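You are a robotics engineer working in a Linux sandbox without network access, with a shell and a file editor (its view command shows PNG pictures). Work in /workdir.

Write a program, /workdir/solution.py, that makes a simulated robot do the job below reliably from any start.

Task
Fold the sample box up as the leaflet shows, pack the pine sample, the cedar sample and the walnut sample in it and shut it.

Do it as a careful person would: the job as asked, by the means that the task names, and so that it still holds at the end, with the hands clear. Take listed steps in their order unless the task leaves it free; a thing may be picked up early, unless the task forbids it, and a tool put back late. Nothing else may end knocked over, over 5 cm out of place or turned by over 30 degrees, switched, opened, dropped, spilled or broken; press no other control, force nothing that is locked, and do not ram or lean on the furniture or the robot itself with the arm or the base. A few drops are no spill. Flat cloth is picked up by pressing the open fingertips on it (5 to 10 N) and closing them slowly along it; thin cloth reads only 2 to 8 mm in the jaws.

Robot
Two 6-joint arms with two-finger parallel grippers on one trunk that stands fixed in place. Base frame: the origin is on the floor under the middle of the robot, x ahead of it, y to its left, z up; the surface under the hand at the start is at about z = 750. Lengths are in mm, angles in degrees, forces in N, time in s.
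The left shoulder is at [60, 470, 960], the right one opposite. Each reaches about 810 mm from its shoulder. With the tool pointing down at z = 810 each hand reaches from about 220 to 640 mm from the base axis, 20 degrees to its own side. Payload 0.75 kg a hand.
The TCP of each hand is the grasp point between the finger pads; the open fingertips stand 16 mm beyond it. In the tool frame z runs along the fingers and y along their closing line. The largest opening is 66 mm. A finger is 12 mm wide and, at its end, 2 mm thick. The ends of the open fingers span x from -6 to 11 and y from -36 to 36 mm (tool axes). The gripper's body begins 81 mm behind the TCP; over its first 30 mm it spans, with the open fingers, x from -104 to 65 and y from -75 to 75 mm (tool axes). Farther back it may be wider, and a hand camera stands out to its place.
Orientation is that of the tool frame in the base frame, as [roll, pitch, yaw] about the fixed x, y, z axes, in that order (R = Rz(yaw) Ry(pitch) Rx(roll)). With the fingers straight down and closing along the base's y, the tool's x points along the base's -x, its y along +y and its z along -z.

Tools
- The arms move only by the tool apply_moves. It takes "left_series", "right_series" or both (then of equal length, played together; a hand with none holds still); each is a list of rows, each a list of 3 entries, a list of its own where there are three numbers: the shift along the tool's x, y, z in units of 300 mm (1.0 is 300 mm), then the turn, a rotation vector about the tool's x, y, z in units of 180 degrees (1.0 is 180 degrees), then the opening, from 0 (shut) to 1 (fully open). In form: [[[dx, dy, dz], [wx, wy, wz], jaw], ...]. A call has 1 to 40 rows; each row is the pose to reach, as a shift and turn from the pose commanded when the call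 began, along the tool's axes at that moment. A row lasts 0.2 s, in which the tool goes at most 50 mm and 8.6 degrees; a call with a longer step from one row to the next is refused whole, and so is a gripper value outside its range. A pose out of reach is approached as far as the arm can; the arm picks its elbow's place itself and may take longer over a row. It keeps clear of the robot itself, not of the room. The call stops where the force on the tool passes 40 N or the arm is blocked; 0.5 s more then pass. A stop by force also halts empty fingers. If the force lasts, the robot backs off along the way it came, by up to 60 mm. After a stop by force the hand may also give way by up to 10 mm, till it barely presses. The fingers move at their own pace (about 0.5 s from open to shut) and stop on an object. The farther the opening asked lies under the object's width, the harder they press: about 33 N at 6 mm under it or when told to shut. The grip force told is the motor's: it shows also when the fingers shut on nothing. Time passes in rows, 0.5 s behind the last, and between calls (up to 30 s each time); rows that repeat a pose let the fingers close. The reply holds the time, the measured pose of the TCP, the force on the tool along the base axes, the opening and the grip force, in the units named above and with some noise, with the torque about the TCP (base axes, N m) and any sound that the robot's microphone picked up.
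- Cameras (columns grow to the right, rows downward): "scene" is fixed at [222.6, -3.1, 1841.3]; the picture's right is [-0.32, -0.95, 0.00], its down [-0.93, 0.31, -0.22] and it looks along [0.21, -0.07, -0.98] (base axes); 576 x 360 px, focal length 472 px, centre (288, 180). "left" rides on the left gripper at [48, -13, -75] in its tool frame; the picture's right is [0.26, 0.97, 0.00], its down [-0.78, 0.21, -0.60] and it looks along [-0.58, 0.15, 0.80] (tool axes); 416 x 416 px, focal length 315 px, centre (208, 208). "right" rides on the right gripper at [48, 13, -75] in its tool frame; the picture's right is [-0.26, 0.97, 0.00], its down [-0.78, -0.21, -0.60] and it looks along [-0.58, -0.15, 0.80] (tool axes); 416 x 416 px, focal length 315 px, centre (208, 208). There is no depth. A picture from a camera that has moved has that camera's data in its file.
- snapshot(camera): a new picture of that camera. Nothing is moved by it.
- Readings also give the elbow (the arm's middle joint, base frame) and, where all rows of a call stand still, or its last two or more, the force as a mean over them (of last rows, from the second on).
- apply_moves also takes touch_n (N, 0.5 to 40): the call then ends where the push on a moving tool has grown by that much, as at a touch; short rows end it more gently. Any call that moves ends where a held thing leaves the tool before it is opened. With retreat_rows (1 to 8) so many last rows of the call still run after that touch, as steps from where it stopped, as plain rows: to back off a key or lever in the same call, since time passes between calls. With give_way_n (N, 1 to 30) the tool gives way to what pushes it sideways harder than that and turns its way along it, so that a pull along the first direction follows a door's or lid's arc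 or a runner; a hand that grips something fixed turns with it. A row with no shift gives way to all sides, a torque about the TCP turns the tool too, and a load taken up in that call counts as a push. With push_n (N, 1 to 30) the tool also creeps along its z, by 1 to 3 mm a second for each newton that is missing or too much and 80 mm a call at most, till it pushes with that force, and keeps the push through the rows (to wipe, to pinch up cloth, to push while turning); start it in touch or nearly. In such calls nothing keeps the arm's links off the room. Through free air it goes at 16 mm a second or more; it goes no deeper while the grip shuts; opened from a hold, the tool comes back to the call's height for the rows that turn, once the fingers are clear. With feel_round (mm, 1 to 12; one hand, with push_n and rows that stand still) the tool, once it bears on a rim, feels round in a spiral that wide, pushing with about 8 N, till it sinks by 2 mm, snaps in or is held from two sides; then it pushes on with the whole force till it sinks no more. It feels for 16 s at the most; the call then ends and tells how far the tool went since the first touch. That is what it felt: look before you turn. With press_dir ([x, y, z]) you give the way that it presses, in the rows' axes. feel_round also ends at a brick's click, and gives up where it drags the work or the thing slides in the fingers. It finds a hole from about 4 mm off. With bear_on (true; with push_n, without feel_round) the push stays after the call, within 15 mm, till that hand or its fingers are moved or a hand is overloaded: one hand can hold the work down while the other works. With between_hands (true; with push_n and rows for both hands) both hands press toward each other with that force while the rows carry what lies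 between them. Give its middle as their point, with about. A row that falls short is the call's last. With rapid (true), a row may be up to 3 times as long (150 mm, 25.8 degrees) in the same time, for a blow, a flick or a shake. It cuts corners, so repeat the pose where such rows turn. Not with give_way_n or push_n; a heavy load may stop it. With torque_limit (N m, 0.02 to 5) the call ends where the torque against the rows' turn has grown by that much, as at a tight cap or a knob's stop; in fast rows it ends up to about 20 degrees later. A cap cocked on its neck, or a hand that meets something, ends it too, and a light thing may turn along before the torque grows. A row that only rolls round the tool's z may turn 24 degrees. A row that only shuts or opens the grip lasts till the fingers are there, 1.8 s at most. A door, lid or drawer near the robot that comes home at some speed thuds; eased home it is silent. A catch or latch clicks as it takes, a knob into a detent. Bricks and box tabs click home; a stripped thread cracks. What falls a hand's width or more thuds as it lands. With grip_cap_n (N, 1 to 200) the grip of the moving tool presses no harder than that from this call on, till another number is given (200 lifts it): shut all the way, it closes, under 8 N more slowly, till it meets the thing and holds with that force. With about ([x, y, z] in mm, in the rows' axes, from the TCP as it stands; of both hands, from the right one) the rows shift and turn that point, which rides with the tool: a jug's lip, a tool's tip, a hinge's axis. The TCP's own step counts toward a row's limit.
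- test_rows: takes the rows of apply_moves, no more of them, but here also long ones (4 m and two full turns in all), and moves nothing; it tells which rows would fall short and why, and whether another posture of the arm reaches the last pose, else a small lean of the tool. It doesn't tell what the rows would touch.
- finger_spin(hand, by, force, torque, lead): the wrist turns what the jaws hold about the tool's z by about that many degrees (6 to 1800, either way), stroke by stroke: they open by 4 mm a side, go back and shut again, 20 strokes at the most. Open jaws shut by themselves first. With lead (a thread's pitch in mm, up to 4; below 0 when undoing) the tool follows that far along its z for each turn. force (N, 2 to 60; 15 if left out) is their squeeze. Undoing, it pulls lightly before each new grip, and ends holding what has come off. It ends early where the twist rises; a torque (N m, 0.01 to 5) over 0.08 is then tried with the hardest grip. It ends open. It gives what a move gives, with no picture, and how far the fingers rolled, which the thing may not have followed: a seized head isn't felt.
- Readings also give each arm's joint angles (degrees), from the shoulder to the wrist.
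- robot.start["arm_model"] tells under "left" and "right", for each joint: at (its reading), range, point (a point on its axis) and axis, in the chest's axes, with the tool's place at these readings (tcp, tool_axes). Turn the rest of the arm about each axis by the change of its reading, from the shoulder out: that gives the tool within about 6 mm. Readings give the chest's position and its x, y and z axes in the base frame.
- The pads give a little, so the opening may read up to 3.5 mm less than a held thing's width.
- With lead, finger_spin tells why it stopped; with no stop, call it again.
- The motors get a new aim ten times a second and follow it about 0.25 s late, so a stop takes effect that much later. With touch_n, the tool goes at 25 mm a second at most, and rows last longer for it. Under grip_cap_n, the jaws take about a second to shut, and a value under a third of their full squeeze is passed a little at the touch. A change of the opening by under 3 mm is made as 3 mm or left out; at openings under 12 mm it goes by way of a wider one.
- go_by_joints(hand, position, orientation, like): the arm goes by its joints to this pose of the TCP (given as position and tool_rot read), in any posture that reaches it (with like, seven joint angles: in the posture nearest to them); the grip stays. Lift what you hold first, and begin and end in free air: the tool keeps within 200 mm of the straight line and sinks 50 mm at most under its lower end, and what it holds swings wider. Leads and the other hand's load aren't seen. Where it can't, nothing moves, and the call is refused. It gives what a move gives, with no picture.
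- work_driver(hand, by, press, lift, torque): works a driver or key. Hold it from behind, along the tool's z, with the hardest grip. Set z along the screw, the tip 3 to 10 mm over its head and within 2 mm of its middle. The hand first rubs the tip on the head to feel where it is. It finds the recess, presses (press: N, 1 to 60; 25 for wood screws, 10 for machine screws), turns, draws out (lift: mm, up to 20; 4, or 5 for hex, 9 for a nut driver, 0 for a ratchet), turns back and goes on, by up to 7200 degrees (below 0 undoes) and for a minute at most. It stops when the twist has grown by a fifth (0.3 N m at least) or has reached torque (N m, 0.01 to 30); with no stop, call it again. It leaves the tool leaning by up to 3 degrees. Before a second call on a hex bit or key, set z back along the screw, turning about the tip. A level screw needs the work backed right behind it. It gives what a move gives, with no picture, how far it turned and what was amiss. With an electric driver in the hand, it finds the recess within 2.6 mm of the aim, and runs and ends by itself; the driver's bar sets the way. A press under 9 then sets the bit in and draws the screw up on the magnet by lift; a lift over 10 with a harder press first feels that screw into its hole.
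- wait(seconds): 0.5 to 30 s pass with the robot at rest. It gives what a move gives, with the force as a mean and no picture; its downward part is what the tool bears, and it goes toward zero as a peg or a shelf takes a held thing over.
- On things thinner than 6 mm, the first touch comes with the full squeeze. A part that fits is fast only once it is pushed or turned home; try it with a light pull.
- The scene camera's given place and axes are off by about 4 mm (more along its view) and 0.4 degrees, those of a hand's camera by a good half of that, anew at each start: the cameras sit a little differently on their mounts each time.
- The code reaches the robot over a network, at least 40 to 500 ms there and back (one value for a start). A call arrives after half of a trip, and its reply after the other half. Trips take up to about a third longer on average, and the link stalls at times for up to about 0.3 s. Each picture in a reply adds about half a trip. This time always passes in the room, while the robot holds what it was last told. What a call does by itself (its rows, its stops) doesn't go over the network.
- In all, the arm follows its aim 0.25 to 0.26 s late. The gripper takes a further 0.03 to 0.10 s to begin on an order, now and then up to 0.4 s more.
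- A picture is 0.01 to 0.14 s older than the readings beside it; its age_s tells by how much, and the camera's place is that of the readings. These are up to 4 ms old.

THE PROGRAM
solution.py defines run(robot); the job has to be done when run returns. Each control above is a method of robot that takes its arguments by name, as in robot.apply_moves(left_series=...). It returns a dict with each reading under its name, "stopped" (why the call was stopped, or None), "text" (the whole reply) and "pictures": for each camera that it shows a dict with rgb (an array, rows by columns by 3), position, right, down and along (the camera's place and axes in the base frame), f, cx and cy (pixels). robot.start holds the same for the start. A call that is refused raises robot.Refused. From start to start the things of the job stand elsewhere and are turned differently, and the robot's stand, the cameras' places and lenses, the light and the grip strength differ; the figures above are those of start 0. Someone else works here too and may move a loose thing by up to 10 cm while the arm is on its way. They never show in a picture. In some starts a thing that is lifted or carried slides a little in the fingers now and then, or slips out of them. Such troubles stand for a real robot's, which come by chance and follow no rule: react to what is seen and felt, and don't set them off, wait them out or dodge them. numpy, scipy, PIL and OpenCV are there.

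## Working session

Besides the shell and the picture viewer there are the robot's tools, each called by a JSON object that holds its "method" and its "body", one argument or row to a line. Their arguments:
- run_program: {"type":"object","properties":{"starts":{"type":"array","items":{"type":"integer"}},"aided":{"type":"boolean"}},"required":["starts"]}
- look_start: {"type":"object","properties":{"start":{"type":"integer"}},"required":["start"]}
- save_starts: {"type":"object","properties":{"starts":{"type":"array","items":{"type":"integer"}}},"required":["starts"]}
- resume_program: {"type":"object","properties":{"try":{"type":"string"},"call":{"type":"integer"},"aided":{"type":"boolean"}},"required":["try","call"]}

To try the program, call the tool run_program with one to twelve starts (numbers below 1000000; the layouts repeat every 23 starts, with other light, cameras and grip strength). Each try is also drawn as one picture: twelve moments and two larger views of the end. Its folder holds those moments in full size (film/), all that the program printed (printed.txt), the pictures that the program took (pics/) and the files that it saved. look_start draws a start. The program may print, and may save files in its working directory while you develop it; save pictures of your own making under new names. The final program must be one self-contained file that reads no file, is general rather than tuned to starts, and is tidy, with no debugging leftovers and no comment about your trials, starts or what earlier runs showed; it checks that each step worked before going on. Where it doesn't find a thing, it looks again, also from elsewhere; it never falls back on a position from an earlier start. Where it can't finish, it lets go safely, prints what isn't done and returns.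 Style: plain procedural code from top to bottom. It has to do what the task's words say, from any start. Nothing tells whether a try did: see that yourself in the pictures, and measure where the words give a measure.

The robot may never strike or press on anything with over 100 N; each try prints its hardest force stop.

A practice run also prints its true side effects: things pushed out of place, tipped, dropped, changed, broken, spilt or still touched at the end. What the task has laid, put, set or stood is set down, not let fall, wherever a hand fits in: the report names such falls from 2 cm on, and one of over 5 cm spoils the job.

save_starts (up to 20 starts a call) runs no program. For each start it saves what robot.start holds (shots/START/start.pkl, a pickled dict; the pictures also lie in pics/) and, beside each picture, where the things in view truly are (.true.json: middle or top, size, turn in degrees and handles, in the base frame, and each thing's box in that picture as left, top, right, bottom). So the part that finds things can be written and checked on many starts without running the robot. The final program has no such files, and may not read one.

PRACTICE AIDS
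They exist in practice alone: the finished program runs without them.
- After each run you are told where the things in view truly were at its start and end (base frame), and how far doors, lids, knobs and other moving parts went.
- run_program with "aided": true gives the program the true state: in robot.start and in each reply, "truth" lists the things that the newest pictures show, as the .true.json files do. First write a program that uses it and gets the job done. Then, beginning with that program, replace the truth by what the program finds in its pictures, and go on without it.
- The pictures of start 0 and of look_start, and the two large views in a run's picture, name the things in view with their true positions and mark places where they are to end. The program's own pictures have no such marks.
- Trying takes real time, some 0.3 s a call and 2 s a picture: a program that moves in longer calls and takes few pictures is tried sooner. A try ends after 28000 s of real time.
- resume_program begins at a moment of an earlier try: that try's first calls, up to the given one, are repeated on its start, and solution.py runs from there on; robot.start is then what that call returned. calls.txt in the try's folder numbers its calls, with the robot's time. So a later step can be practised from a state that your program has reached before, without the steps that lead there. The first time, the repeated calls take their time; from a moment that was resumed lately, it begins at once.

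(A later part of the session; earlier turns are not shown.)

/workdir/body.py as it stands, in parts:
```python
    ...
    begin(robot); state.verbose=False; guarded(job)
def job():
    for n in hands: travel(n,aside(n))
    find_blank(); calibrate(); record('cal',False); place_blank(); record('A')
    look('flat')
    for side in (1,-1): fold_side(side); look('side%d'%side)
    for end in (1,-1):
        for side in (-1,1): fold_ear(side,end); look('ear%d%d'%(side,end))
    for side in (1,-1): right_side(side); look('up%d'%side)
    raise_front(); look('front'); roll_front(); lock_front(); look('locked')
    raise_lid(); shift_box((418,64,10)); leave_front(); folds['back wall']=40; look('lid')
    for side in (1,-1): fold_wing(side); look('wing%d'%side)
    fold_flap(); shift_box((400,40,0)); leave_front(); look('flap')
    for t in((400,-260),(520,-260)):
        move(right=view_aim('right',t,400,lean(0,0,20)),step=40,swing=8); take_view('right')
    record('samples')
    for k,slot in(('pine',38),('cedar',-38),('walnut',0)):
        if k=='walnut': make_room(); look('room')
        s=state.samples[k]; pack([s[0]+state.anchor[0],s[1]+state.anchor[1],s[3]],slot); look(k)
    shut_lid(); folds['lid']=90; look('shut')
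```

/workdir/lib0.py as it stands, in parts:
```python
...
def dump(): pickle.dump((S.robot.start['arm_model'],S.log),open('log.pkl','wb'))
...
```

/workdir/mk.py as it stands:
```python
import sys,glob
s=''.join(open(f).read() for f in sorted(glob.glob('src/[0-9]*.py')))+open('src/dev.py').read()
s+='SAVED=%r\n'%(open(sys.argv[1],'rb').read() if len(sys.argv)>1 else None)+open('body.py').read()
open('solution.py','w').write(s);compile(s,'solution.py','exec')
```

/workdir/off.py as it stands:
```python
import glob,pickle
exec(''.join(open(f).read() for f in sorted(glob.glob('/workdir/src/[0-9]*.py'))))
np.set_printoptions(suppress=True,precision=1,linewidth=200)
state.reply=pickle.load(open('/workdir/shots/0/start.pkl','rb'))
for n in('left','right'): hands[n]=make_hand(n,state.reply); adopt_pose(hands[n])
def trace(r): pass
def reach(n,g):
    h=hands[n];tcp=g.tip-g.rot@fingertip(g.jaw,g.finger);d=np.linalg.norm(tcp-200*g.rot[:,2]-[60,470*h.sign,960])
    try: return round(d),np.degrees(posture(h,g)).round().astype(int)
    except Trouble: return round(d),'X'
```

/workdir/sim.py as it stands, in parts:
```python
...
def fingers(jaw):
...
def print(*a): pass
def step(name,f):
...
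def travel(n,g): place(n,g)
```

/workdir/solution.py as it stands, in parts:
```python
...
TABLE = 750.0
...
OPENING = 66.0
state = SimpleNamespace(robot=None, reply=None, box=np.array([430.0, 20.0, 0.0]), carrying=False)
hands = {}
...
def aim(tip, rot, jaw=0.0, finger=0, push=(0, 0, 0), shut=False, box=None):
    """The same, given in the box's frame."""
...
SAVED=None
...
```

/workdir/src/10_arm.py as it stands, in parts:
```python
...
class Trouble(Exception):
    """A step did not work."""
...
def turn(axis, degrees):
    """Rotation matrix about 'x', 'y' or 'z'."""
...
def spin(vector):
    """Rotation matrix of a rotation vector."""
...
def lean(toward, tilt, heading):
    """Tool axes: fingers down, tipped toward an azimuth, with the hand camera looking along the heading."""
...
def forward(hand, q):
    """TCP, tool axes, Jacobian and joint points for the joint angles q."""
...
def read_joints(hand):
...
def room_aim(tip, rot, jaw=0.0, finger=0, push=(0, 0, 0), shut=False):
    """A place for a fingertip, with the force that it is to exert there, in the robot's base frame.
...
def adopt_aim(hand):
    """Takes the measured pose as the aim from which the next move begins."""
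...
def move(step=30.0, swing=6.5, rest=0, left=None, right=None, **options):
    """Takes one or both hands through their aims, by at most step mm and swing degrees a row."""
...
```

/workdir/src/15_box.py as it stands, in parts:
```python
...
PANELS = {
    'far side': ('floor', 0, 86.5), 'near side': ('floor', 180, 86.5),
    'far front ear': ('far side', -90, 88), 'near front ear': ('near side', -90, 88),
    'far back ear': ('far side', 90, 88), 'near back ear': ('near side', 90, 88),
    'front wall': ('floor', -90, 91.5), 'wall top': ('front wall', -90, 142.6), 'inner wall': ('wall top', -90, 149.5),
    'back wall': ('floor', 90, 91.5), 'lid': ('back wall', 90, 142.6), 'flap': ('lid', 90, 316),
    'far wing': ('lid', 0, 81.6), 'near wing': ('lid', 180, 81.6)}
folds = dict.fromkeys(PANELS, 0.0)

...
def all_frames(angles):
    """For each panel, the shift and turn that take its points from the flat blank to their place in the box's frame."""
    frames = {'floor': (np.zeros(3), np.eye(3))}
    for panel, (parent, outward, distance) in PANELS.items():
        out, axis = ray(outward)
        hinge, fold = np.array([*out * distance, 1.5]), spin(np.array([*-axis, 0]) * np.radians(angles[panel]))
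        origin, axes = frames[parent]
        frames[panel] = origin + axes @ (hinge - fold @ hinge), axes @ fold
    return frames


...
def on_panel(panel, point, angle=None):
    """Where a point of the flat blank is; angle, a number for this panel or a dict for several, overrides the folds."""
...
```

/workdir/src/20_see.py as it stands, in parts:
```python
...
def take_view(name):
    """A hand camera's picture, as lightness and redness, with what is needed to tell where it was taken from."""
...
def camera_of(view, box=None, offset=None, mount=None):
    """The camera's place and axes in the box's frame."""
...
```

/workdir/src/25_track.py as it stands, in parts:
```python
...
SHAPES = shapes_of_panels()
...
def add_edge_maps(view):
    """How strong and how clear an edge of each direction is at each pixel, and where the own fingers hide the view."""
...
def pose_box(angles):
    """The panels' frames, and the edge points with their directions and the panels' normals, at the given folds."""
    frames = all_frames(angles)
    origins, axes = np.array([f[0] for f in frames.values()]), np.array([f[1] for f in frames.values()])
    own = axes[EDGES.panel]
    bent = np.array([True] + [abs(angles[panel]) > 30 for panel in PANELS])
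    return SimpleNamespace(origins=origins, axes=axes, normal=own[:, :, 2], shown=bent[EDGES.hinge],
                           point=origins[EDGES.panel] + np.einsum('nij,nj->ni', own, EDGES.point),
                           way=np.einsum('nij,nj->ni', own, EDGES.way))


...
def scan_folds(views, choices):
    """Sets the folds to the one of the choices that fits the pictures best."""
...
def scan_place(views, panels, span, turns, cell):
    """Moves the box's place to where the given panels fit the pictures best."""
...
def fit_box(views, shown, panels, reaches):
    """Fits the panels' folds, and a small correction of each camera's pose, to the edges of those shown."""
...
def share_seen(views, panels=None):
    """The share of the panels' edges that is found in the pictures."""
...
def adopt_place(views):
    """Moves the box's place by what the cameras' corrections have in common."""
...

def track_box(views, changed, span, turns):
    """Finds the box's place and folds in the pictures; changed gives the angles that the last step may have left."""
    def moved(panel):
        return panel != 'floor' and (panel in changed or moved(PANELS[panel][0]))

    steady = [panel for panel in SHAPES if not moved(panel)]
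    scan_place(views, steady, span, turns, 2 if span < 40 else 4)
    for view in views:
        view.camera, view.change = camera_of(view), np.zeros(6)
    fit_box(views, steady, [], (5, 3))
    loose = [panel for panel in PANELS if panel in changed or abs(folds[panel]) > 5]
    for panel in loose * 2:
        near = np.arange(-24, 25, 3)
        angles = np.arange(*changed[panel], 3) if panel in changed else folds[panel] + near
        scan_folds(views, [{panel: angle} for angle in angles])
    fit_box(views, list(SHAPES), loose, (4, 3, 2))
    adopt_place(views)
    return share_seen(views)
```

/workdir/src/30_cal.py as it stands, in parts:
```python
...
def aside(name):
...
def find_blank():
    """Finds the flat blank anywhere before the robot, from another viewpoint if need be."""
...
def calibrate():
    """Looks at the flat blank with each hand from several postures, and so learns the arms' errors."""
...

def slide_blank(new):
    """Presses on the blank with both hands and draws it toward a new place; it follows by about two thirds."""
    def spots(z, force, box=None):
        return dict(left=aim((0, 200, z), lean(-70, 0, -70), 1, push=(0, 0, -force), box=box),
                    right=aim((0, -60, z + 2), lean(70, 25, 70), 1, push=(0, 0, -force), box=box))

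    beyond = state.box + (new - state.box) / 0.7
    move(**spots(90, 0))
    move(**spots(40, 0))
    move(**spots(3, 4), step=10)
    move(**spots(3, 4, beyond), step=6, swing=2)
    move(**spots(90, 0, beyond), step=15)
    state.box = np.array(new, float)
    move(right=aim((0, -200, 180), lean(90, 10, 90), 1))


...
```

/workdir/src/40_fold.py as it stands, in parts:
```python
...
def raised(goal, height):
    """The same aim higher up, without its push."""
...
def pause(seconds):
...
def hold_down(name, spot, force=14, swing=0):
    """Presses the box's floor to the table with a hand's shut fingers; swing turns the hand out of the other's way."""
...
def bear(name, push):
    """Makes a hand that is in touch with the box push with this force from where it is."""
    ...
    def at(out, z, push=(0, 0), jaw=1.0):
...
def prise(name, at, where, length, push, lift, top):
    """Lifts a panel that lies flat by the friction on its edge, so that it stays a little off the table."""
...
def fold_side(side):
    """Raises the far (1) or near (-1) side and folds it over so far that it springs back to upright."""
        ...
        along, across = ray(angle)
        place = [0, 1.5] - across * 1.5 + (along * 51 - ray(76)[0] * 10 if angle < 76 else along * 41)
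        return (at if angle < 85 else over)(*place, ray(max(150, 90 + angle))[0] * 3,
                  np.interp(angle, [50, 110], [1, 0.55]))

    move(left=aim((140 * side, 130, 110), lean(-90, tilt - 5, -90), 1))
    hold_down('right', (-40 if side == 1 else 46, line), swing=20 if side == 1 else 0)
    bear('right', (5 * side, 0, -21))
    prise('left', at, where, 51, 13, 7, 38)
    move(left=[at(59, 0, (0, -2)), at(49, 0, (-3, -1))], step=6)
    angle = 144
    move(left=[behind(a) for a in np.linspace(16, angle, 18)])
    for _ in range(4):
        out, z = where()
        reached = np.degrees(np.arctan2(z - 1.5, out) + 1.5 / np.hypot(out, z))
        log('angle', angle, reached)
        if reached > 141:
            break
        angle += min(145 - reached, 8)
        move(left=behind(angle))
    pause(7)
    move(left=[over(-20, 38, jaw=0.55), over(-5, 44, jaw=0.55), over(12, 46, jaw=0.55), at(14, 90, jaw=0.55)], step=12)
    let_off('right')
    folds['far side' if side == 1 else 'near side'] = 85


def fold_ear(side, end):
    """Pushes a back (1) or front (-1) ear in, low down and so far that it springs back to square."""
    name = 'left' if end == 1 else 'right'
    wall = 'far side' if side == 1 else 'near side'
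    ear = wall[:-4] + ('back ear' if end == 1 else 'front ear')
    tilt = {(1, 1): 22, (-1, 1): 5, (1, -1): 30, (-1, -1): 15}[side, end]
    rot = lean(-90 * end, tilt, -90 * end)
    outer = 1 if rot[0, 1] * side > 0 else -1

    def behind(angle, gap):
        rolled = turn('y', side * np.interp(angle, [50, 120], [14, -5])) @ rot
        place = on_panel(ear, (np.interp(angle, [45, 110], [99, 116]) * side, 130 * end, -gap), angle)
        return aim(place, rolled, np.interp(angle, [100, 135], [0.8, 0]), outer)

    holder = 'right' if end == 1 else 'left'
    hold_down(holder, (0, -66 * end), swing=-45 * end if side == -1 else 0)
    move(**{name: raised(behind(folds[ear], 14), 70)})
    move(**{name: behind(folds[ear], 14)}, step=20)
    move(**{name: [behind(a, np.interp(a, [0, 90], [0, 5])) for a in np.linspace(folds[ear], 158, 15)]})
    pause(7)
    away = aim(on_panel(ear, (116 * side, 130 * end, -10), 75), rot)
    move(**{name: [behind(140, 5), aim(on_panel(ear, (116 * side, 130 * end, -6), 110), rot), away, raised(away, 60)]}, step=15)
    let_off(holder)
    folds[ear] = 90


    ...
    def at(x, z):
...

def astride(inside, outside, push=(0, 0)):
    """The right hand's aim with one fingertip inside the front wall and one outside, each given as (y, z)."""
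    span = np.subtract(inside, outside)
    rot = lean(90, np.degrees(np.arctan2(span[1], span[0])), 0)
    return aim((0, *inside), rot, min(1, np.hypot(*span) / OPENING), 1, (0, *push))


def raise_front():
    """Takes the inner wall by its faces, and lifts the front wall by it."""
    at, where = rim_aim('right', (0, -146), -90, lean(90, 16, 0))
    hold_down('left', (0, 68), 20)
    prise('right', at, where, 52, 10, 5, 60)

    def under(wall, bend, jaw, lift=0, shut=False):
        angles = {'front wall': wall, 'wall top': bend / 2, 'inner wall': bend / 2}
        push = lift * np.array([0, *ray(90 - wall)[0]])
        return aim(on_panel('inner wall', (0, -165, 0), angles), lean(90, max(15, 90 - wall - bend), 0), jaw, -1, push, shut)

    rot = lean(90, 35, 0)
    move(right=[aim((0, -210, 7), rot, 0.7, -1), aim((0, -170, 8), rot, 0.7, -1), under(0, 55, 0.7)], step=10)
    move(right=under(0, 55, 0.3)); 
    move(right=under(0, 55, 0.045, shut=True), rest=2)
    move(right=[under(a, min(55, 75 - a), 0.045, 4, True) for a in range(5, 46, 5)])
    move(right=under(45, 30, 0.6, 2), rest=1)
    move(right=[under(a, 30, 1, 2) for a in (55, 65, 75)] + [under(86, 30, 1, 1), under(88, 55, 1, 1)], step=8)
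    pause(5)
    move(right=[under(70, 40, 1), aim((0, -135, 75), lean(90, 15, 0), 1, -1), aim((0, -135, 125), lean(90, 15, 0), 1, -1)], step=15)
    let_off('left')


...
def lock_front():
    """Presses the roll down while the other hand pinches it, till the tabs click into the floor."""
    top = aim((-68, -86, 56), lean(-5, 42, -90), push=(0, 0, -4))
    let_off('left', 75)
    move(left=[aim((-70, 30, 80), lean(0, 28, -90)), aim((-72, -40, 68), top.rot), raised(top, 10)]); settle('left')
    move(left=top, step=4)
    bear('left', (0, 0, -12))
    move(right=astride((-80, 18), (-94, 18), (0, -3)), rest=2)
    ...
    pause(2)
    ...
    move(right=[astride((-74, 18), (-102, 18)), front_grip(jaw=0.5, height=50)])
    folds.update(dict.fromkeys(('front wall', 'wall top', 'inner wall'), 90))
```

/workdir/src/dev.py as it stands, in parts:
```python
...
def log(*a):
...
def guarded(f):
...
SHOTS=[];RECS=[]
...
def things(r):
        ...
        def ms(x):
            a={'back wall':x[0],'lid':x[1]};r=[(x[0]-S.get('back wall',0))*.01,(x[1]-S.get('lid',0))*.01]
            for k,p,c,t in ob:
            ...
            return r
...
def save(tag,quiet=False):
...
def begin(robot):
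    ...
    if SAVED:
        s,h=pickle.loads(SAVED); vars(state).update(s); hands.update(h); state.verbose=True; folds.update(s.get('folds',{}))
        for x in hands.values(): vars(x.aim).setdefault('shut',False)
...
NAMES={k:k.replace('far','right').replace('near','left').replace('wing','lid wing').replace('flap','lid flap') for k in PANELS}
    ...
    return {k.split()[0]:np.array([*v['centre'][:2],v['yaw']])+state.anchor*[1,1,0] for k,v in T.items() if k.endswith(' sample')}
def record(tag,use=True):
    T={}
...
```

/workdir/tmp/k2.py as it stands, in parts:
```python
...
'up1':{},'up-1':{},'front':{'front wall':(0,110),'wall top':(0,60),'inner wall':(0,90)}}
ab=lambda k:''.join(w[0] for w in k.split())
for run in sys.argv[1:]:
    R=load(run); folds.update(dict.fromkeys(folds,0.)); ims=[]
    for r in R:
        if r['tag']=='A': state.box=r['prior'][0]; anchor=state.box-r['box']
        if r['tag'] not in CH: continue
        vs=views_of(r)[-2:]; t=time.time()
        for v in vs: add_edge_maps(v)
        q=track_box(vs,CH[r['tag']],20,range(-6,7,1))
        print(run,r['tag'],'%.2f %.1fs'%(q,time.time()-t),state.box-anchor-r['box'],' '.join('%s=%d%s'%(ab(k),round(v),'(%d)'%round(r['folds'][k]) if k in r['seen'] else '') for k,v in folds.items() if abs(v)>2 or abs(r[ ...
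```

```bash
cd /workdir; cp -r src bak/src062; python3 - <<'E'
s=open('src/15_box.py').read()
s=s.replace("folds = dict.fromkeys(PANELS, 0.0)","""SIDES = {1: 'far', -1: 'near'}
ENDS = {1: 'back', -1: 'front'}

# how far each panel is folded, in degrees; the narrow wall top is taken to be folded as far as the inner wall
folds = {panel: 0.0 for panel in PANELS if panel != 'wall top'}""")
s=s.replace("""        hinge, fold = np.array([*out * distance, 1.5]), spin(np.array([*-axis, 0]) * np.radians(angles[panel]))
""","""        angle = np.radians(angles.get(panel, angles['inner wall']))
        hinge, fold = np.array([*out * distance, 1.5]), spin(np.array([*-axis, 0]) * angle)
""")
open('src/15_box.py','w').write(s)

s=open('src/25_track.py').read()
s=s.replace("abs(angles[panel]) > 30 for panel in PANELS","abs(angles.get(panel, angles['inner wall'])) > 30 for panel in PANELS")
a=s.index('def track_box')
s=s[:a]+'''def spread(step, ranges):
    """All combinations of folds within the ranges, which are given for each panel as (least, most)."""
    grids = np.meshgrid(*[np.arange(least, most + 1, step) for least, most in ranges.values()])
    return [dict(zip(ranges, angles)) for angles in zip(*[grid.ravel() for grid in grids])]


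def track_box(views, guesses, span, turns):
    """Finds the box's place and folds in the pictures. Each guess lists folds that the last step may have left."""
    changed = {panel for guess in guesses for panel in guess[0]}

    def moved(panel):
        return panel != 'floor' and (panel in changed or moved(PANELS[panel][0]))

    steady = [panel for panel in SHAPES if not moved(panel)]
    scan_place(views, steady, span, turns, 2 if span < 40 else 4)
    for view in views:
        view.camera, view.change = camera_of(view), np.zeros(6)
    fit_box(views, steady, [], (5, 3))
    for guess in guesses:
        scan_folds(views, guess)
    loose = [panel for panel in folds if panel in changed or abs(folds[panel]) > 5]
    for panel in loose:
        scan_folds(views, spread(2, {panel: (folds[panel] - 16, folds[panel] + 16)}))
    fit_box(views, list(SHAPES), loose, (4, 3, 2))
    adopt_place(views)
    return share_seen(views)


def view_poses(shift):
    """Aims from which both hands' cameras see the box between the fingers."""
    box = np.clip(state.box, [370, 0, -15], [425, 105, 15])
    roll = turn('y', 7 - shift / 5)
    if folds['back wall'] + folds['lid'] > 8 and folds['lid'] < 45:
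        left = aim((-50 - shift, 300, 370), roll @ lean(-80, -8, -80), 1, box=box)
    else:
        left = aim((5 - shift, 215, 280), roll @ lean(-90, -3, -90), 1, box=box)
    return dict(left=left, right=aim((5 - shift, -200, 270), roll @ lean(90, 8, 90), 1, box=box))


def look(*guesses):
    """Brings the box's place and folds up to date. Where it is not as expected, searches widely and looks again."""
    place, angles = state.box.copy(), dict(folds)
    for shift in (0, 0, 40, 80):
        move(**view_poses(shift), step=40, swing=8)
        views = [take_view(name) for name in hands]
        for view in views:
            add_edge_maps(view)
        share = track_box(views, guesses, 20, range(-6, 7))
        record('look', share)
        if share > 0.72:
            return views
        state.box = place
        folds.update(angles)
        wide = track_box(views, guesses, 130, range(-39, 40, 3))
        log('wide', wide, state.box)
        if wide > 0.6:
            place = state.box
        state.box = place
        folds.update(angles)
    raise Trouble('the box was not found')
'''
open('src/25_track.py','w').write(s)

s=open('src/30_cal.py').read()
a=s.index('def slide_blank')
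s=s[:a]+'''def slide_box(new):
    """Presses on the lid and the floor with both hands and draws the box toward a new place."""
    floor = -60 if folds['far side'] < 20 else -30

    def spots(z, force, box=None):
        return dict(left=aim((0, 200, z), lean(-70, 0, -70), 1, push=(0, 0, -force), box=box),
                    right=aim((0, floor, z + 2), lean(70, 25, 70), 1, push=(0, 0, -force), box=box))

    beyond = state.box + (new - state.box) / 0.7
    move(**spots(100, 0))
    move(**spots(40, 0))
    move(**spots(3, 4), step=10)
    move(**spots(3, 4, beyond), step=6, swing=2)
    move(**spots(100, 0, beyond), step=15)
    state.box = np.array(new, float)


def place_box(place, slack):
    """Brings the box to a place where both hands reach the parts that are folded next."""
    for _ in range(8):
        miss = place - state.box
        if np.all(np.abs(miss) < slack):
            return
        slide_box(state.box + miss * min(1, 60 / np.linalg.norm(miss * [1, 1, 3])))
        look()
        slack = np.minimum(slack, [6, 6, 2])
    raise Trouble('the box could not be slid into place')


TRAY_PLACE = np.array([416.0, 86, 0])
'''
open('src/30_cal.py','w').write(s)

s=open('src/40_fold.py').read()
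a=s.index('def fold_ear'); b=s.index('def astride')
s=s[:a]+'''def side_grip(name, side, jaw=None, z=22, press=0):
    """A hand's aim for holding a side upright from above, near that hand's end of it."""
    rot = lean(-90, 24, -90) if name == 'left' else lean(90, 36 if side == 1 else 28, 90)
    out = 25 * np.cos(np.radians(folds[SIDES[side] + ' side'])) if jaw else 2
    y = 46 if name == 'left' else -62 if folds[SIDES[side] + ' front ear'] < 30 else -40
    return aim((side * (86.5 + out), y, z), turn('y', 3 * side) @ rot, jaw or 0.045, 0, (0, 0, -press), not jaw)


def take_side(name, side):
    """Takes hold of a side and presses the box down by it."""
    move(**{name: side_grip(name, side, 0.65, 95)})
    move(**{name: side_grip(name, side, 0.65)}, step=20)
    settle(name)
    move(**{name: side_grip(name, side)}, rest=2)
    check_grip(name)
    bear(name, (0, 0, -14))


def check_grip(name):
    if not 0.7 < state.reply[name + '_width'] < 14:
        raise Trouble('the %s hand missed the card' % name)


def leave_side(name, side):
    bear(name, (0, 0, 0))
    move(**{name: side_grip(name, side, 0.5)}, rest=2)
    move(**{name: side_grip(name, side, 0.5, 95)}, step=20)


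def fold_ear(side, end):
    """Holds a side upright, and pushes its back (1) or front (-1) ear in so far that it springs back to square."""
    name, holder = ('left', 'right')[::end]
    wall, ear = SIDES[side] + ' side', '%s %s ear' % (SIDES[side], ENDS[end])
    tilt = {(1, 1): 22, (-1, 1): 12, (1, -1): 30, (-1, -1): 18}[side, end]
    rot = lean(-90 * end, tilt, -90 * end)
    outer = 1 if rot[0, 1] * side > 0 else -1

    def behind(angle, gap):
        rolled = turn('y', side * np.interp(angle, [50, 120], [14, -5])) @ rot
        place = on_panel(ear, (np.interp(angle, [45, 110], [99, 116]) * side, 130 * end, -gap), angle)
        return aim(place, rolled, np.interp(angle, [100, 135], [0.8, 0]), outer)

    take_side(holder, side)
    folds[wall] = 86
    move(**{name: raised(behind(folds[ear], 14), 70)})
    move(**{name: behind(folds[ear], 14)}, step=20)
    move(**{name: [behind(a, np.interp(a, [0, 90], [0, 5])) for a in np.linspace(folds[ear], 158, 15)]})
    pause(7)
    away = aim(on_panel(ear, (116 * side, 130 * end, -10), 75), rot)
    move(**{name: [behind(140, 5), aim(on_panel(ear, (116 * side, 130 * end, -6), 110), rot), away, raised(away, 60)]}, step=15)
    leave_side(holder, side)


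'''+s[b:]
s=s.replace("""    prise('left', at, where, 51, 13, 7, 38)
    move(left=[at(59""","""    if folds[SIDES[side] + ' side'] < 14:
        prise('left', at, where, 51, 13, 7, 38)
    else:
        move(left=[at(59, 90), at(59, 12)], step=20)
    move(left=[at(59""")
s=s.replace("""    folds['far side' if side == 1 else 'near side'] = 85
""","")
s=s.replace("angles = {'front wall': wall, 'wall top': bend / 2, 'inner wall': bend / 2}","angles = {'front wall': wall, 'inner wall': bend / 2}")
s=s.replace("""    hold_down('left', (0, 68), 20)
    prise(""","""    hold_down('left', (0, 68))
    bear('left', (0, -4, -20))
    prise(""")
s=s.replace("""shut=True), rest=2)
    move(right=[under(a, min""","""shut=True), rest=2)
    check_grip('right')
    move(right=[under(a, min""")
s=s.replace("    folds.update(dict.fromkeys(('front wall', 'wall top', 'inner wall'), 90))\n","")
open('src/40_fold.py','w').write(s)

open('src/70_run.py','w').write('''

# ---------------------------------------------------------------- the job

def back_off():
    """Lets go of the card, draws the fingers back along their length and lifts them."""
    for name, hand in hands.items():
        for _ in range(3):
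            adopt_aim(hand)
            tip, rot, jaw = hand.aim.tip, hand.aim.rot, state.reply[name + '_width'] / OPENING
            if tip[2] > TABLE + 200:
                break
            jaw = min(1, jaw + 0.25) if hand.aim.shut else jaw
            back = tip - rot[:, 2] * 45
            try:
                move(**{name: room_aim(tip, rot, jaw)}, rest=2)
                move(**{name: [room_aim(back, rot, jaw), room_aim(back + [0, 0, 70], rot, jaw)]}, step=12)
                break
            except Trouble as trouble:
                print(trouble)


def work(what, done, step, place, *guesses):
    """Does a step, and looks at what came of it, until it is done."""
    for _ in range(5):
        if done():
            return
        state.step = what  # dev
        try:
            place_box(place, [10, 12, 4])
            step()
        except Trouble as trouble:
            print('%s: %s' % (what, trouble))
            back_off()
        look(*guesses)
    if not done():
        raise Trouble('%s did not work' % what)


def fold_tray():
    for side, name in SIDES.items():
        wall = name + ' side'
        work('raising the ' + wall, lambda: folds[wall] > 79, lambda: fold_side(side), TRAY_PLACE,
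             spread(3, {wall: (0, 130)}), *[spread(3, {'%s %s ear' % (name, end): (-45, 15)}) for end in ENDS.values()])
    for end in ENDS:
        for side in (-1, 1):
            wall, ear = SIDES[side] + ' side', '%s %s ear' % (SIDES[side], ENDS[end])
            work('folding the ' + ear, lambda: folds[ear] > 76, lambda: fold_ear(side, end), TRAY_PLACE,
                 spread(3, {wall: (45, 100)}), spread(3, {ear: (-45, 160)}))
    work('raising the front wall', lambda: folds['front wall'] > 33, raise_front, TRAY_PLACE,
         spread(5, {'front wall': (0, 90), 'inner wall': (0, 45)}))
''')

s=open('src/dev.py').read()
a=s.index('def record(')
s=s[:a]+'''ab=lambda k:''.join(w[0] for w in k.split())
def record(tag,share=None):
    T={}
    if tag not in('hover','held') and 'truth' in state.robot.start: T.update(things(state.robot.r.snapshot(camera='scene'))); state.calls+=1
    for c,p,r,t in SHOTS: T.update(things({'truth':t or []}))
    f={k:T[v]['now'] for k,v in NAMES.items() if v in T}
    b=T.get('sample box'); tb=None if b is None else np.array([*b['centre'][:2],b['yaw']])
    S={k.split()[0]:np.array([*v['centre'],v['yaw'],v['tilt']]) for k,v in T.items() if k.endswith(' sample')}
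    state.__dict__.setdefault('samples',{}).update(S)
    if tb is not None and tag=='look' and not hasattr(state,'anchor'): state.anchor=state.box-tb
    RECS.append(dict(tag=tag,step=getattr(state,'step',''),call=state.calls,shots=[s[:3] for s in SHOTS],est=(state.box.copy(),dict(folds)),share=share,box=tb,folds=f,samples=S,anchor=getattr(state,'anchor',None),arms={n:(h.offset,h.mount) for n,h in hands.items()}))
    SHOTS.clear(); pickle.dump(RECS,open('recs.pkl','wb'))
    if tag!='look': return
    old=state.__dict__.setdefault('told',{})
    if 'wall top' in f and 'inner wall' in f: f={**f,'inner wall':(f['wall top']+f['inner wall'])/2}
    ch=[k for k,v in folds.items() if abs(v-old.get(k,0))>=3 or abs(v-f.get(k,v))>5]; old.update({k:folds[k] for k in ch})
    e='' if tb is None or np.all(np.abs(state.box-state.anchor-tb)<[3,3,1.2]) else 'e%s'%(state.box-state.anchor-tb).round()
    line='%d %s %.2f %d,%d,%.0f %s '%(state.calls,ab(getattr(state,'step','')),share,*state.box,e)+' '.join('%s=%d%s'%(ab(k),round(folds[k]),'(%d)'%round(f[k]) if abs(folds[k]-f.get(k,folds[k]))>3 else '') for k in ch)
    log('==',line); print(line); save(str(state.calls),True)
def run(robot):
    begin(robot); state.verbose=False; guarded(job)
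'''
s=s.replace("a={'back wall':x[0],'lid':x[1]};","a={'back wall':x[0],'lid':x[1]};")
s=s.replace("folds.update(s.get('folds',{}))","folds.update({k:v for k,v in s.get('folds',{}).items() if k in folds})")
open('src/dev.py','w').write(s)
open('body.py','w').write('''def job():
    if not SAVED:
        for n in hands: travel(n,aside(n))
        find_blank(); calibrate(); record('cal'); look()
        place_box(TRAY_PLACE,[6,6,2])
    fold_tray()
''')
E
cat > tmp/t7.py <<'E'
exec(open('sim.py').read())
def settle(*a): pass
def check_grip(*a): pass
def look(*a): move(**view_poses(0), step=40, swing=8)
import sys
for n in hands: place(n,aside(n))
state.box=TRAY_PLACE+[float(x) for x in sys.argv[1:4]]
step('look',look)
for side in (1,-1):
    step('side',lambda:fold_side(side)); folds['far side' if side==1 else 'near side']=85; step('look',look)
for end in (1,-1):
    for side in (-1,1): step('ear',lambda:(fold_ear(side,end),look())); folds['%s %s ear' % (SIDES[side], ENDS[end])]=90
step('front',lambda:(raise_front(),look()))
step('slide',lambda:(slide_box(state.box+[0,5,0]),look()))
for s in (40,80): step('look',lambda:move(**view_poses(s)))
E
python3 tmp/t7.py 0 0 0; python3 tmp/t7.py 10 12 4 | cut -c1-200
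```

```text
look: l[reach 513 j5 74..98 j4 0 j6 64 plat 139 xmax 262 zbody 299 card 297] r[reach 576 j5 73..100 j4 10 j6 47 plat 139 xmax 270 zbody 296 card 343] hands 211 arms 287 rows 9
side: l[reach 582 j5 52..93 j4 42 j6 82 plat 210 xmax 573 zbody 41 card 39] r[reach 567 j5 29..93 j4 30 j6 68 plat 109 xmax 382 zbody 33 card 32] hands 30 arms 92 rows 114
look: l[reach 545 j5 73..98 j4 30 j6 66 plat 206 xmax 452 zbody 158 card 109] r[reach 576 j5 45..100 j4 20 j6 57 plat 118 xmax 310 zbody 151 card 145] hands 68 arms 137 rows 8
side: l[reach 488 j5 16..92 j4 54 j6 95 plat 23 xmax 376 zbody 62 card 64] r[reach 572 j5 40..93 j4 30 j6 54 plat 189 xmax 474 zbody 35 card 25] hands 15 arms 65 rows 117 [ 22.   5. 153.] [-44. -25.  40.] [ 46. -25.   5.]
look: l[reach 513 j5 47..98 j4 3 j6 64 plat 108 xmax 281 zbody 181 card 130] r[reach 576 j5 54..100 j4 23 j6 47 plat 187 xmax 391 zbody 153 card 110] hands 31 arms 98 rows 8
ear: l[reach 513 j5 14..98 j4 17 j6 64 plat 55 xmax 403 zbody 78 card 50] r[reach 576 j5 28..100 j4 27 j6 55 plat 66 xmax 336 zbody 63 card 17] hands 3 arms 100 rows 72 [-82. -28. 161.] [-67.  51.  32.] [-89. -62.  22.]
ear: l[reach 518 j5 37..98 j4 30 j6 83 plat 181 xmax 528 zbody 64 card 36] r[reach 588 j5 56..100 j4 35 j6 65 plat 204 xmax 522 zbody 49 card 14] hands 30 arms 144 rows 70
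ear: l[reach 513 j5 23..98 j4 40 j6 81 plat 66 xmax 336 zbody 69 card 39] r[reach 576 j5 23..100 j4 18 j6 48 plat 55 xmax 403 zbody 70 card 42] hands 1 arms 90 rows 72 [-68.   0. 180.] [-88.  46.  22.] [-67. -51.  32.]
ear: l[reach 526 j5 53..98 j4 27 j6 75 plat 206 xmax 514 zbody 69 card 39] r[reach 579 j5 41..100 j4 37 j6 69 plat 181 xmax 532 zbody 51 card 23] hands 10 arms 114 rows 71 [ 82. -12. 180.] [88. 46. 22.] [ 67. -51.  32.]
front: l[reach 513 j5 35..98 j4 36 j6 85 plat 160 xmax 430 zbody 53 card 44] r[reach 583 j5 34..100 j4 55 j6 49 plat 170 xmax 461 zbody 53 card 73] hands 22 arms 118 rows 137
slide: l[reach 512 j5 41..98 j4 0 j6 65 plat 159 xmax 448 zbody 83 card 55] r[reach 579 j5 40..100 j4 11 j6 46 plat 141 xmax 445 zbody 52 card 6] hands 64 arms 149 rows 30
look: l[reach 486 j5 87..92 j4 3 j6 63 plat 196 xmax 241 zbody 361 card 325] r[reach 557 j5 86..92 j4 7 j6 45 plat 185 xmax 248 zbody 340 card 330] hands 211 arms 287 rows 2
look: l[reach 438 j5 80..83 j4 7 j6 57 plat 191 xmax 197 zbody 358 card 324] r[reach 515 j5 76..80 j4 2 j6 40 plat 180 xmax 205 zbody 337 card 329] hands 211 arms 287 rows 2
look: l[reach 505 j5 74..97 j4 1 j6 62 plat 138 xmax 257 zbody 298 card 297] r[reach 601 j5 73..110 j4 11 j6 49 plat 141 xmax 293 zbody 296 card 343] hands 211 arms 287 rows 10
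side: l[reach 573 j5 50..92 j4 43 j6 81 plat 211 xmax 578 zbody 41 card 39] r[reach 591 j5 35..100 j4 30 j6 72 plat 123 xmax 395 zbody 33 card 32] hands 30 arms 92 rows 113
look: l[reach 536 j5 71..97 j4 30 j6 65 plat 201 xmax 455 zbody 158 card 109] r[reach 601 j5 50..110 j4 22 j6 61 plat 133 xmax 325 zbody 151 card 145] hands 68 arms 137 rows 8
side: l[reach 480 j5 15..91 j4 54 j6 93 plat 31 xmax 388 zbody 62 card 64] r[reach 597 j5 48..103 j4 29 j6 54 plat 208 xmax 491 zbody 35 card 25] hands 15 arms 61 rows 117 [ 22.   5. 153.] [-44. -25. 
look: l[reach 505 j5 47..97 j4 4 j6 62 plat 112 xmax 290 zbody 181 card 130] r[reach 601 j5 62..110 j4 23 j6 49 plat 208 xmax 409 zbody 153 card 110] hands 31 arms 97 rows 8
ear: l[reach 505 j5 14..97 j4 17 j6 62 plat 55 xmax 406 zbody 78 card 50] r[reach 601 j5 32..110 j4 28 j6 60 plat 83 xmax 350 zbody 63 card 17] hands 3 arms 100 rows 72 [-82. -28. 161.] [-67.  51.  32
TROUBLE a pose is out of the right arm's reach
ear: hands -1 arms -1 rows 0
ear: l[reach 505 j5 21..97 j4 39 j6 78 plat 69 xmax 343 zbody 69 card 39] r[reach 601 j5 25..110 j4 18 j6 53 plat 76 xmax 420 zbody 70 card 42] hands 1 arms 90 rows 72 [-68.   0. 180.] [-88.  46.  22.
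TROUBLE a pose is out of the right arm's reach
ear: l[reach 519 j5 51..93 j4 28 j6 74 plat 206 xmax 521 zbody 69 card 39] hands 157 arms 226 rows 19
front: l[reach 505 j5 33..97 j4 37 j6 84 plat 161 xmax 486 zbody 53 card 44] r[reach 603 j5 40..110 j4 49 j6 49 plat 187 xmax 487 zbody 53 card 73] hands 22 arms 118 rows 134
slide: l[reach 503 j5 40..97 j4 0 j6 62 plat 156 xmax 443 zbody 83 card 55] r[reach 604 j5 45..113 j4 12 j6 48 plat 156 xmax 458 zbody 52 card 6] hands 64 arms 149 rows 30
look: l[reach 479 j5 87..92 j4 3 j6 60 plat 196 xmax 235 zbody 361 card 325] r[reach 580 j5 90..98 j4 8 j6 49 plat 188 xmax 271 zbody 340 card 329] hands 211 arms 287 rows 2
look: l[reach 432 j5 80..83 j4 8 j6 53 plat 191 xmax 192 zbody 358 card 324] r[reach 534 j5 77..83 j4 2 j6 46 plat 180 xmax 228 zbody 337 card 329] hands 211 arms 287 rows 2
```

```bash
cd /workdir; python3 - <<'E'
s=open('src/40_fold.py').read()
s=s.replace("rot = lean(-90, 24, -90) if name == 'left' else lean(90, 36 if side == 1 else 28, 90)","rot = lean(-90, 17, 90) if name == 'left' else lean(90, 38 if side == 1 else 20, 90 if side == 1 else -90)")
s=s.replace("{(1, 1): 22, (-1, 1): 12, (1, -1): 30, (-1, -1): 18}","{(1, 1): 22, (-1, 1): 6, (1, -1): 32, (-1, -1): 15}")
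s=s.replace("turn('y', 3 * side) @ rot","turn('y', 1 if side == 1 else -4) @ rot")
open('src/40_fold.py','w').write(s)
E
python3 - <<'E'
exec(open('/workdir/off.py').read())
for h in hands.values(): print(np.degrees(h.limits).tolist())
E
python3 tmp/t7.py 0 0 0 | grep ^ear
```

```text
[[-175.0, 175.0], [-104.0, 70.0], [2.0, 178.0], [-175.0, 175.0], [-105.00000000000001, 126.0], [-175.0, 175.0]]
[[-175.0, 175.0], [-104.0, 70.0], [2.0, 178.0], [-175.0, 175.0], [-105.00000000000001, 126.0], [-175.0, 175.0]]
ear: l[reach 513 j5 21..98 j4 15 j6 64 plat 55 xmax 402 zbody 85 card 49] r[reach 576 j5 36..100 j4 20 j6 142 plat 63 xmax 335 zbody 82 card 50] hands 7 arms 72 rows 107 [-75. -40. 144.] [-60.  56.  33.] [-89. -62.  22.]
ear: l[reach 518 j5 37..98 j4 30 j6 83 plat 181 xmax 528 zbody 64 card 36] r[reach 579 j5 51..100 j4 38 j6 69 plat 204 xmax 520 zbody 47 card 11] hands 35 arms 148 rows 70
ear: l[reach 513 j5 25..98 j4 20 j6 126 plat 63 xmax 335 zbody 90 card 57] r[reach 576 j5 27..100 j4 15 j6 47 plat 55 xmax 403 zbody 74 card 46] hands 18 arms 68 rows 107 [-70.  12. 160.] [-88.  46.  22.] [-67. -51.  32.]
ear: l[reach 538 j5 54..99 j4 19 j6 114 plat 206 xmax 513 zbody 91 card 56] r[reach 576 j5 39..100 j4 39 j6 72 plat 181 xmax 533 zbody 48 card 20] hands 51 arms 102 rows 106
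```

```bash
cd /workdir; python3 - <<'E'
s=open('src/40_fold.py').read()
s=s.replace("rot = lean(-90, 17, 90) if name == 'left' else lean(90, 38 if side == 1 else 20, 90 if side == 1 else -90)","rot = lean(-90, 32, -90) if name == 'left' else lean(90, 35, 90)")
s=s.replace("{(1, 1): 22, (-1, 1): 6, (1, -1): 32, (-1, -1): 15}","{(1, 1): 22, (-1, 1): 8, (1, -1): 32, (-1, -1): 24}")
s=s.replace("y = 46 if name == 'left' else -62 if folds[SIDES[side] + ' front ear'] < 30 else -40","y = 44 if name == 'left' else -76 if folds[SIDES[side] + ' front ear'] < 30 else -42")
open('src/40_fold.py','w').write(s)
E
python3 tmp/t7.py 0 0 0 | grep ^ear; python3 tmp/t7.py -8 8 0 | grep ^ear
```

```text
ear: l[reach 513 j5 19..98 j4 12 j6 64 plat 54 xmax 402 zbody 83 card 49] r[reach 576 j5 21..100 j4 52 j6 82 plat 64 xmax 336 zbody 51 card 18] hands 12 arms 114 rows 70 [-85. -49. 171.] [-67.  51.  32.] [-88. -76.  22.]
ear: l[reach 518 j5 37..98 j4 30 j6 83 plat 181 xmax 528 zbody 64 card 36] r[reach 577 j5 52..100 j4 34 j6 68 plat 204 xmax 517 zbody 52 card 18] hands 41 arms 154 rows 70
ear: l[reach 513 j5 22..98 j4 70 j6 113 plat 64 xmax 336 zbody 56 card 38] r[reach 576 j5 15..100 j4 25 j6 58 plat 56 xmax 403 zbody 61 card 33] hands 7 arms 122 rows 72 [-69.   3. 173.] [-88.  44.  22.] [-67. -51.  32.]
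ear: l[reach 513 j5 47..98 j4 40 j6 88 plat 206 xmax 515 zbody 57 card 37] r[reach 576 j5 39..100 j4 39 j6 72 plat 181 xmax 533 zbody 48 card 20] hands 29 arms 140 rows 71
ear: l[reach 504 j5 17..97 j4 13 j6 65 plat 46 xmax 394 zbody 83 card 49] r[reach 575 j5 20..99 j4 51 j6 79 plat 56 xmax 328 zbody 51 card 18] hands 12 arms 114 rows 70 [-85. -49. 171.] [-67.  51.  32.] [-88. -76.  22.]
ear: l[reach 508 j5 36..97 j4 30 j6 85 plat 173 xmax 520 zbody 64 card 36] r[reach 576 j5 51..99 j4 34 j6 67 plat 198 xmax 509 zbody 52 card 18] hands 41 arms 154 rows 70
ear: l[reach 504 j5 21..97 j4 73 j6 117 plat 56 xmax 328 zbody 56 card 38] r[reach 575 j5 15..99 j4 25 j6 56 plat 48 xmax 395 zbody 61 card 33] hands 7 arms 122 rows 72 [-69.   3. 173.] [-88.  44.  22.] [-67. -51.  32.]
ear: l[reach 504 j5 46..97 j4 41 j6 90 plat 200 xmax 507 zbody 57 card 37] r[reach 575 j5 39..99 j4 39 j6 71 plat 173 xmax 525 zbody 48 card 20] hands 29 arms 140 rows 71
```

```bash
cd /workdir; python3 - <<'E'
s=open('src/40_fold.py').read()
a=s.index('def side_grip'); b=s.index("    move(**{name: side_grip(name, side, 0.65)}, step=20)")
s=s[:a]+'''def side_grip(name, side, jaw=None, z=22, roll=1):
    """A hand's aim for holding a side upright from above. At the near side it is rolled round, to leave room."""
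    toward = -90 * hands[name].sign
    tilt = {('left', 1): 30, ('left', -1): 19, ('right', 1): 35, ('right', -1): 22}[name, side]
    rot = turn('y', 1 if side == 1 else -4) @ lean(toward, tilt, toward * side * roll)
    out = 25 * np.cos(np.radians(folds[SIDES[side] + ' side'])) if jaw else 2
    y = 46 if name == 'left' else -76 if folds[SIDES[side] + ' front ear'] < 30 else -46
    return aim((side * (86.5 + out), y, z), rot, jaw or 0.045, shut=not jaw)


def take_side(name, side):
    """Takes hold of a side and presses the box down by it."""
    if side == -1:
        move(**{name: side_grip(name, side, 0.65, 150, 0)}, swing=8)
    move(**{name: side_grip(name, side, 0.65, 95)}, swing=8)
'''+s[b:]
s=s.replace("{(1, 1): 22, (-1, 1): 8, (1, -1): 32, (-1, -1): 24}","{(1, 1): 22, (-1, 1): 7, (1, -1): 32, (-1, -1): 16}")
open('src/40_fold.py','w').write(s)
s=open('src/10_arm.py').read()
s=s.rstrip()+'''


def unwind(name):
    """In free air, rolls a hand back by a quarter turn if its wrist is wound far."""
    hand, q = hands[name], read_joints(hands[name])
    if abs(q[5]) > np.radians(100):
        q[5] -= np.sign(q[5]) * np.pi / 2
        move(**{name: room_aim(hand.aim.tip + [0, 0, 50], forward(hand, q + hand.offset)[1], hand.aim.jaw)}, swing=8)
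'''
open('src/10_arm.py','w').write(s)
s=open('src/25_track.py').read()
s=s.replace("""    for shift in (0, 0, 40, 80):
""","""    for name in hands:
        unwind(name)
    for shift in (0, 0, 40, 80):
""")
open('src/25_track.py','w').write(s)
E
sed -i 's/^def look(\*a): move/def look(*a): unwind("left"); unwind("right"); move/' tmp/t7.py
python3 tmp/t7.py 0 0 0 | grep ^ear; python3 mk.py
```

```text
ear: l[reach 513 j5 20..98 j4 14 j6 64 plat 54 xmax 402 zbody 84 card 49] r[reach 576 j5 32..100 j4 16 j6 138 plat 63 xmax 335 zbody 78 card 53] hands 18 arms 93 rows 104 [-75. -58. 145.] [-67.  51.  32.] [-89. -76.  22.]
ear: l[reach 518 j5 37..98 j4 30 j6 83 plat 181 xmax 528 zbody 64 card 36] r[reach 577 j5 52..100 j4 34 j6 68 plat 204 xmax 517 zbody 52 card 18] hands 41 arms 154 rows 70
ear: l[reach 513 j5 24..98 j4 25 j6 122 plat 63 xmax 335 zbody 85 card 56] r[reach 576 j5 26..100 j4 16 j6 47 plat 55 xmax 403 zbody 72 card 45] hands 21 arms 76 rows 104
ear: l[reach 513 j5 48..98 j4 36 j6 85 plat 206 xmax 514 zbody 60 card 39] r[reach 576 j5 39..100 j4 39 j6 72 plat 181 xmax 533 zbody 48 card 20] hands 26 arms 136 rows 71
```

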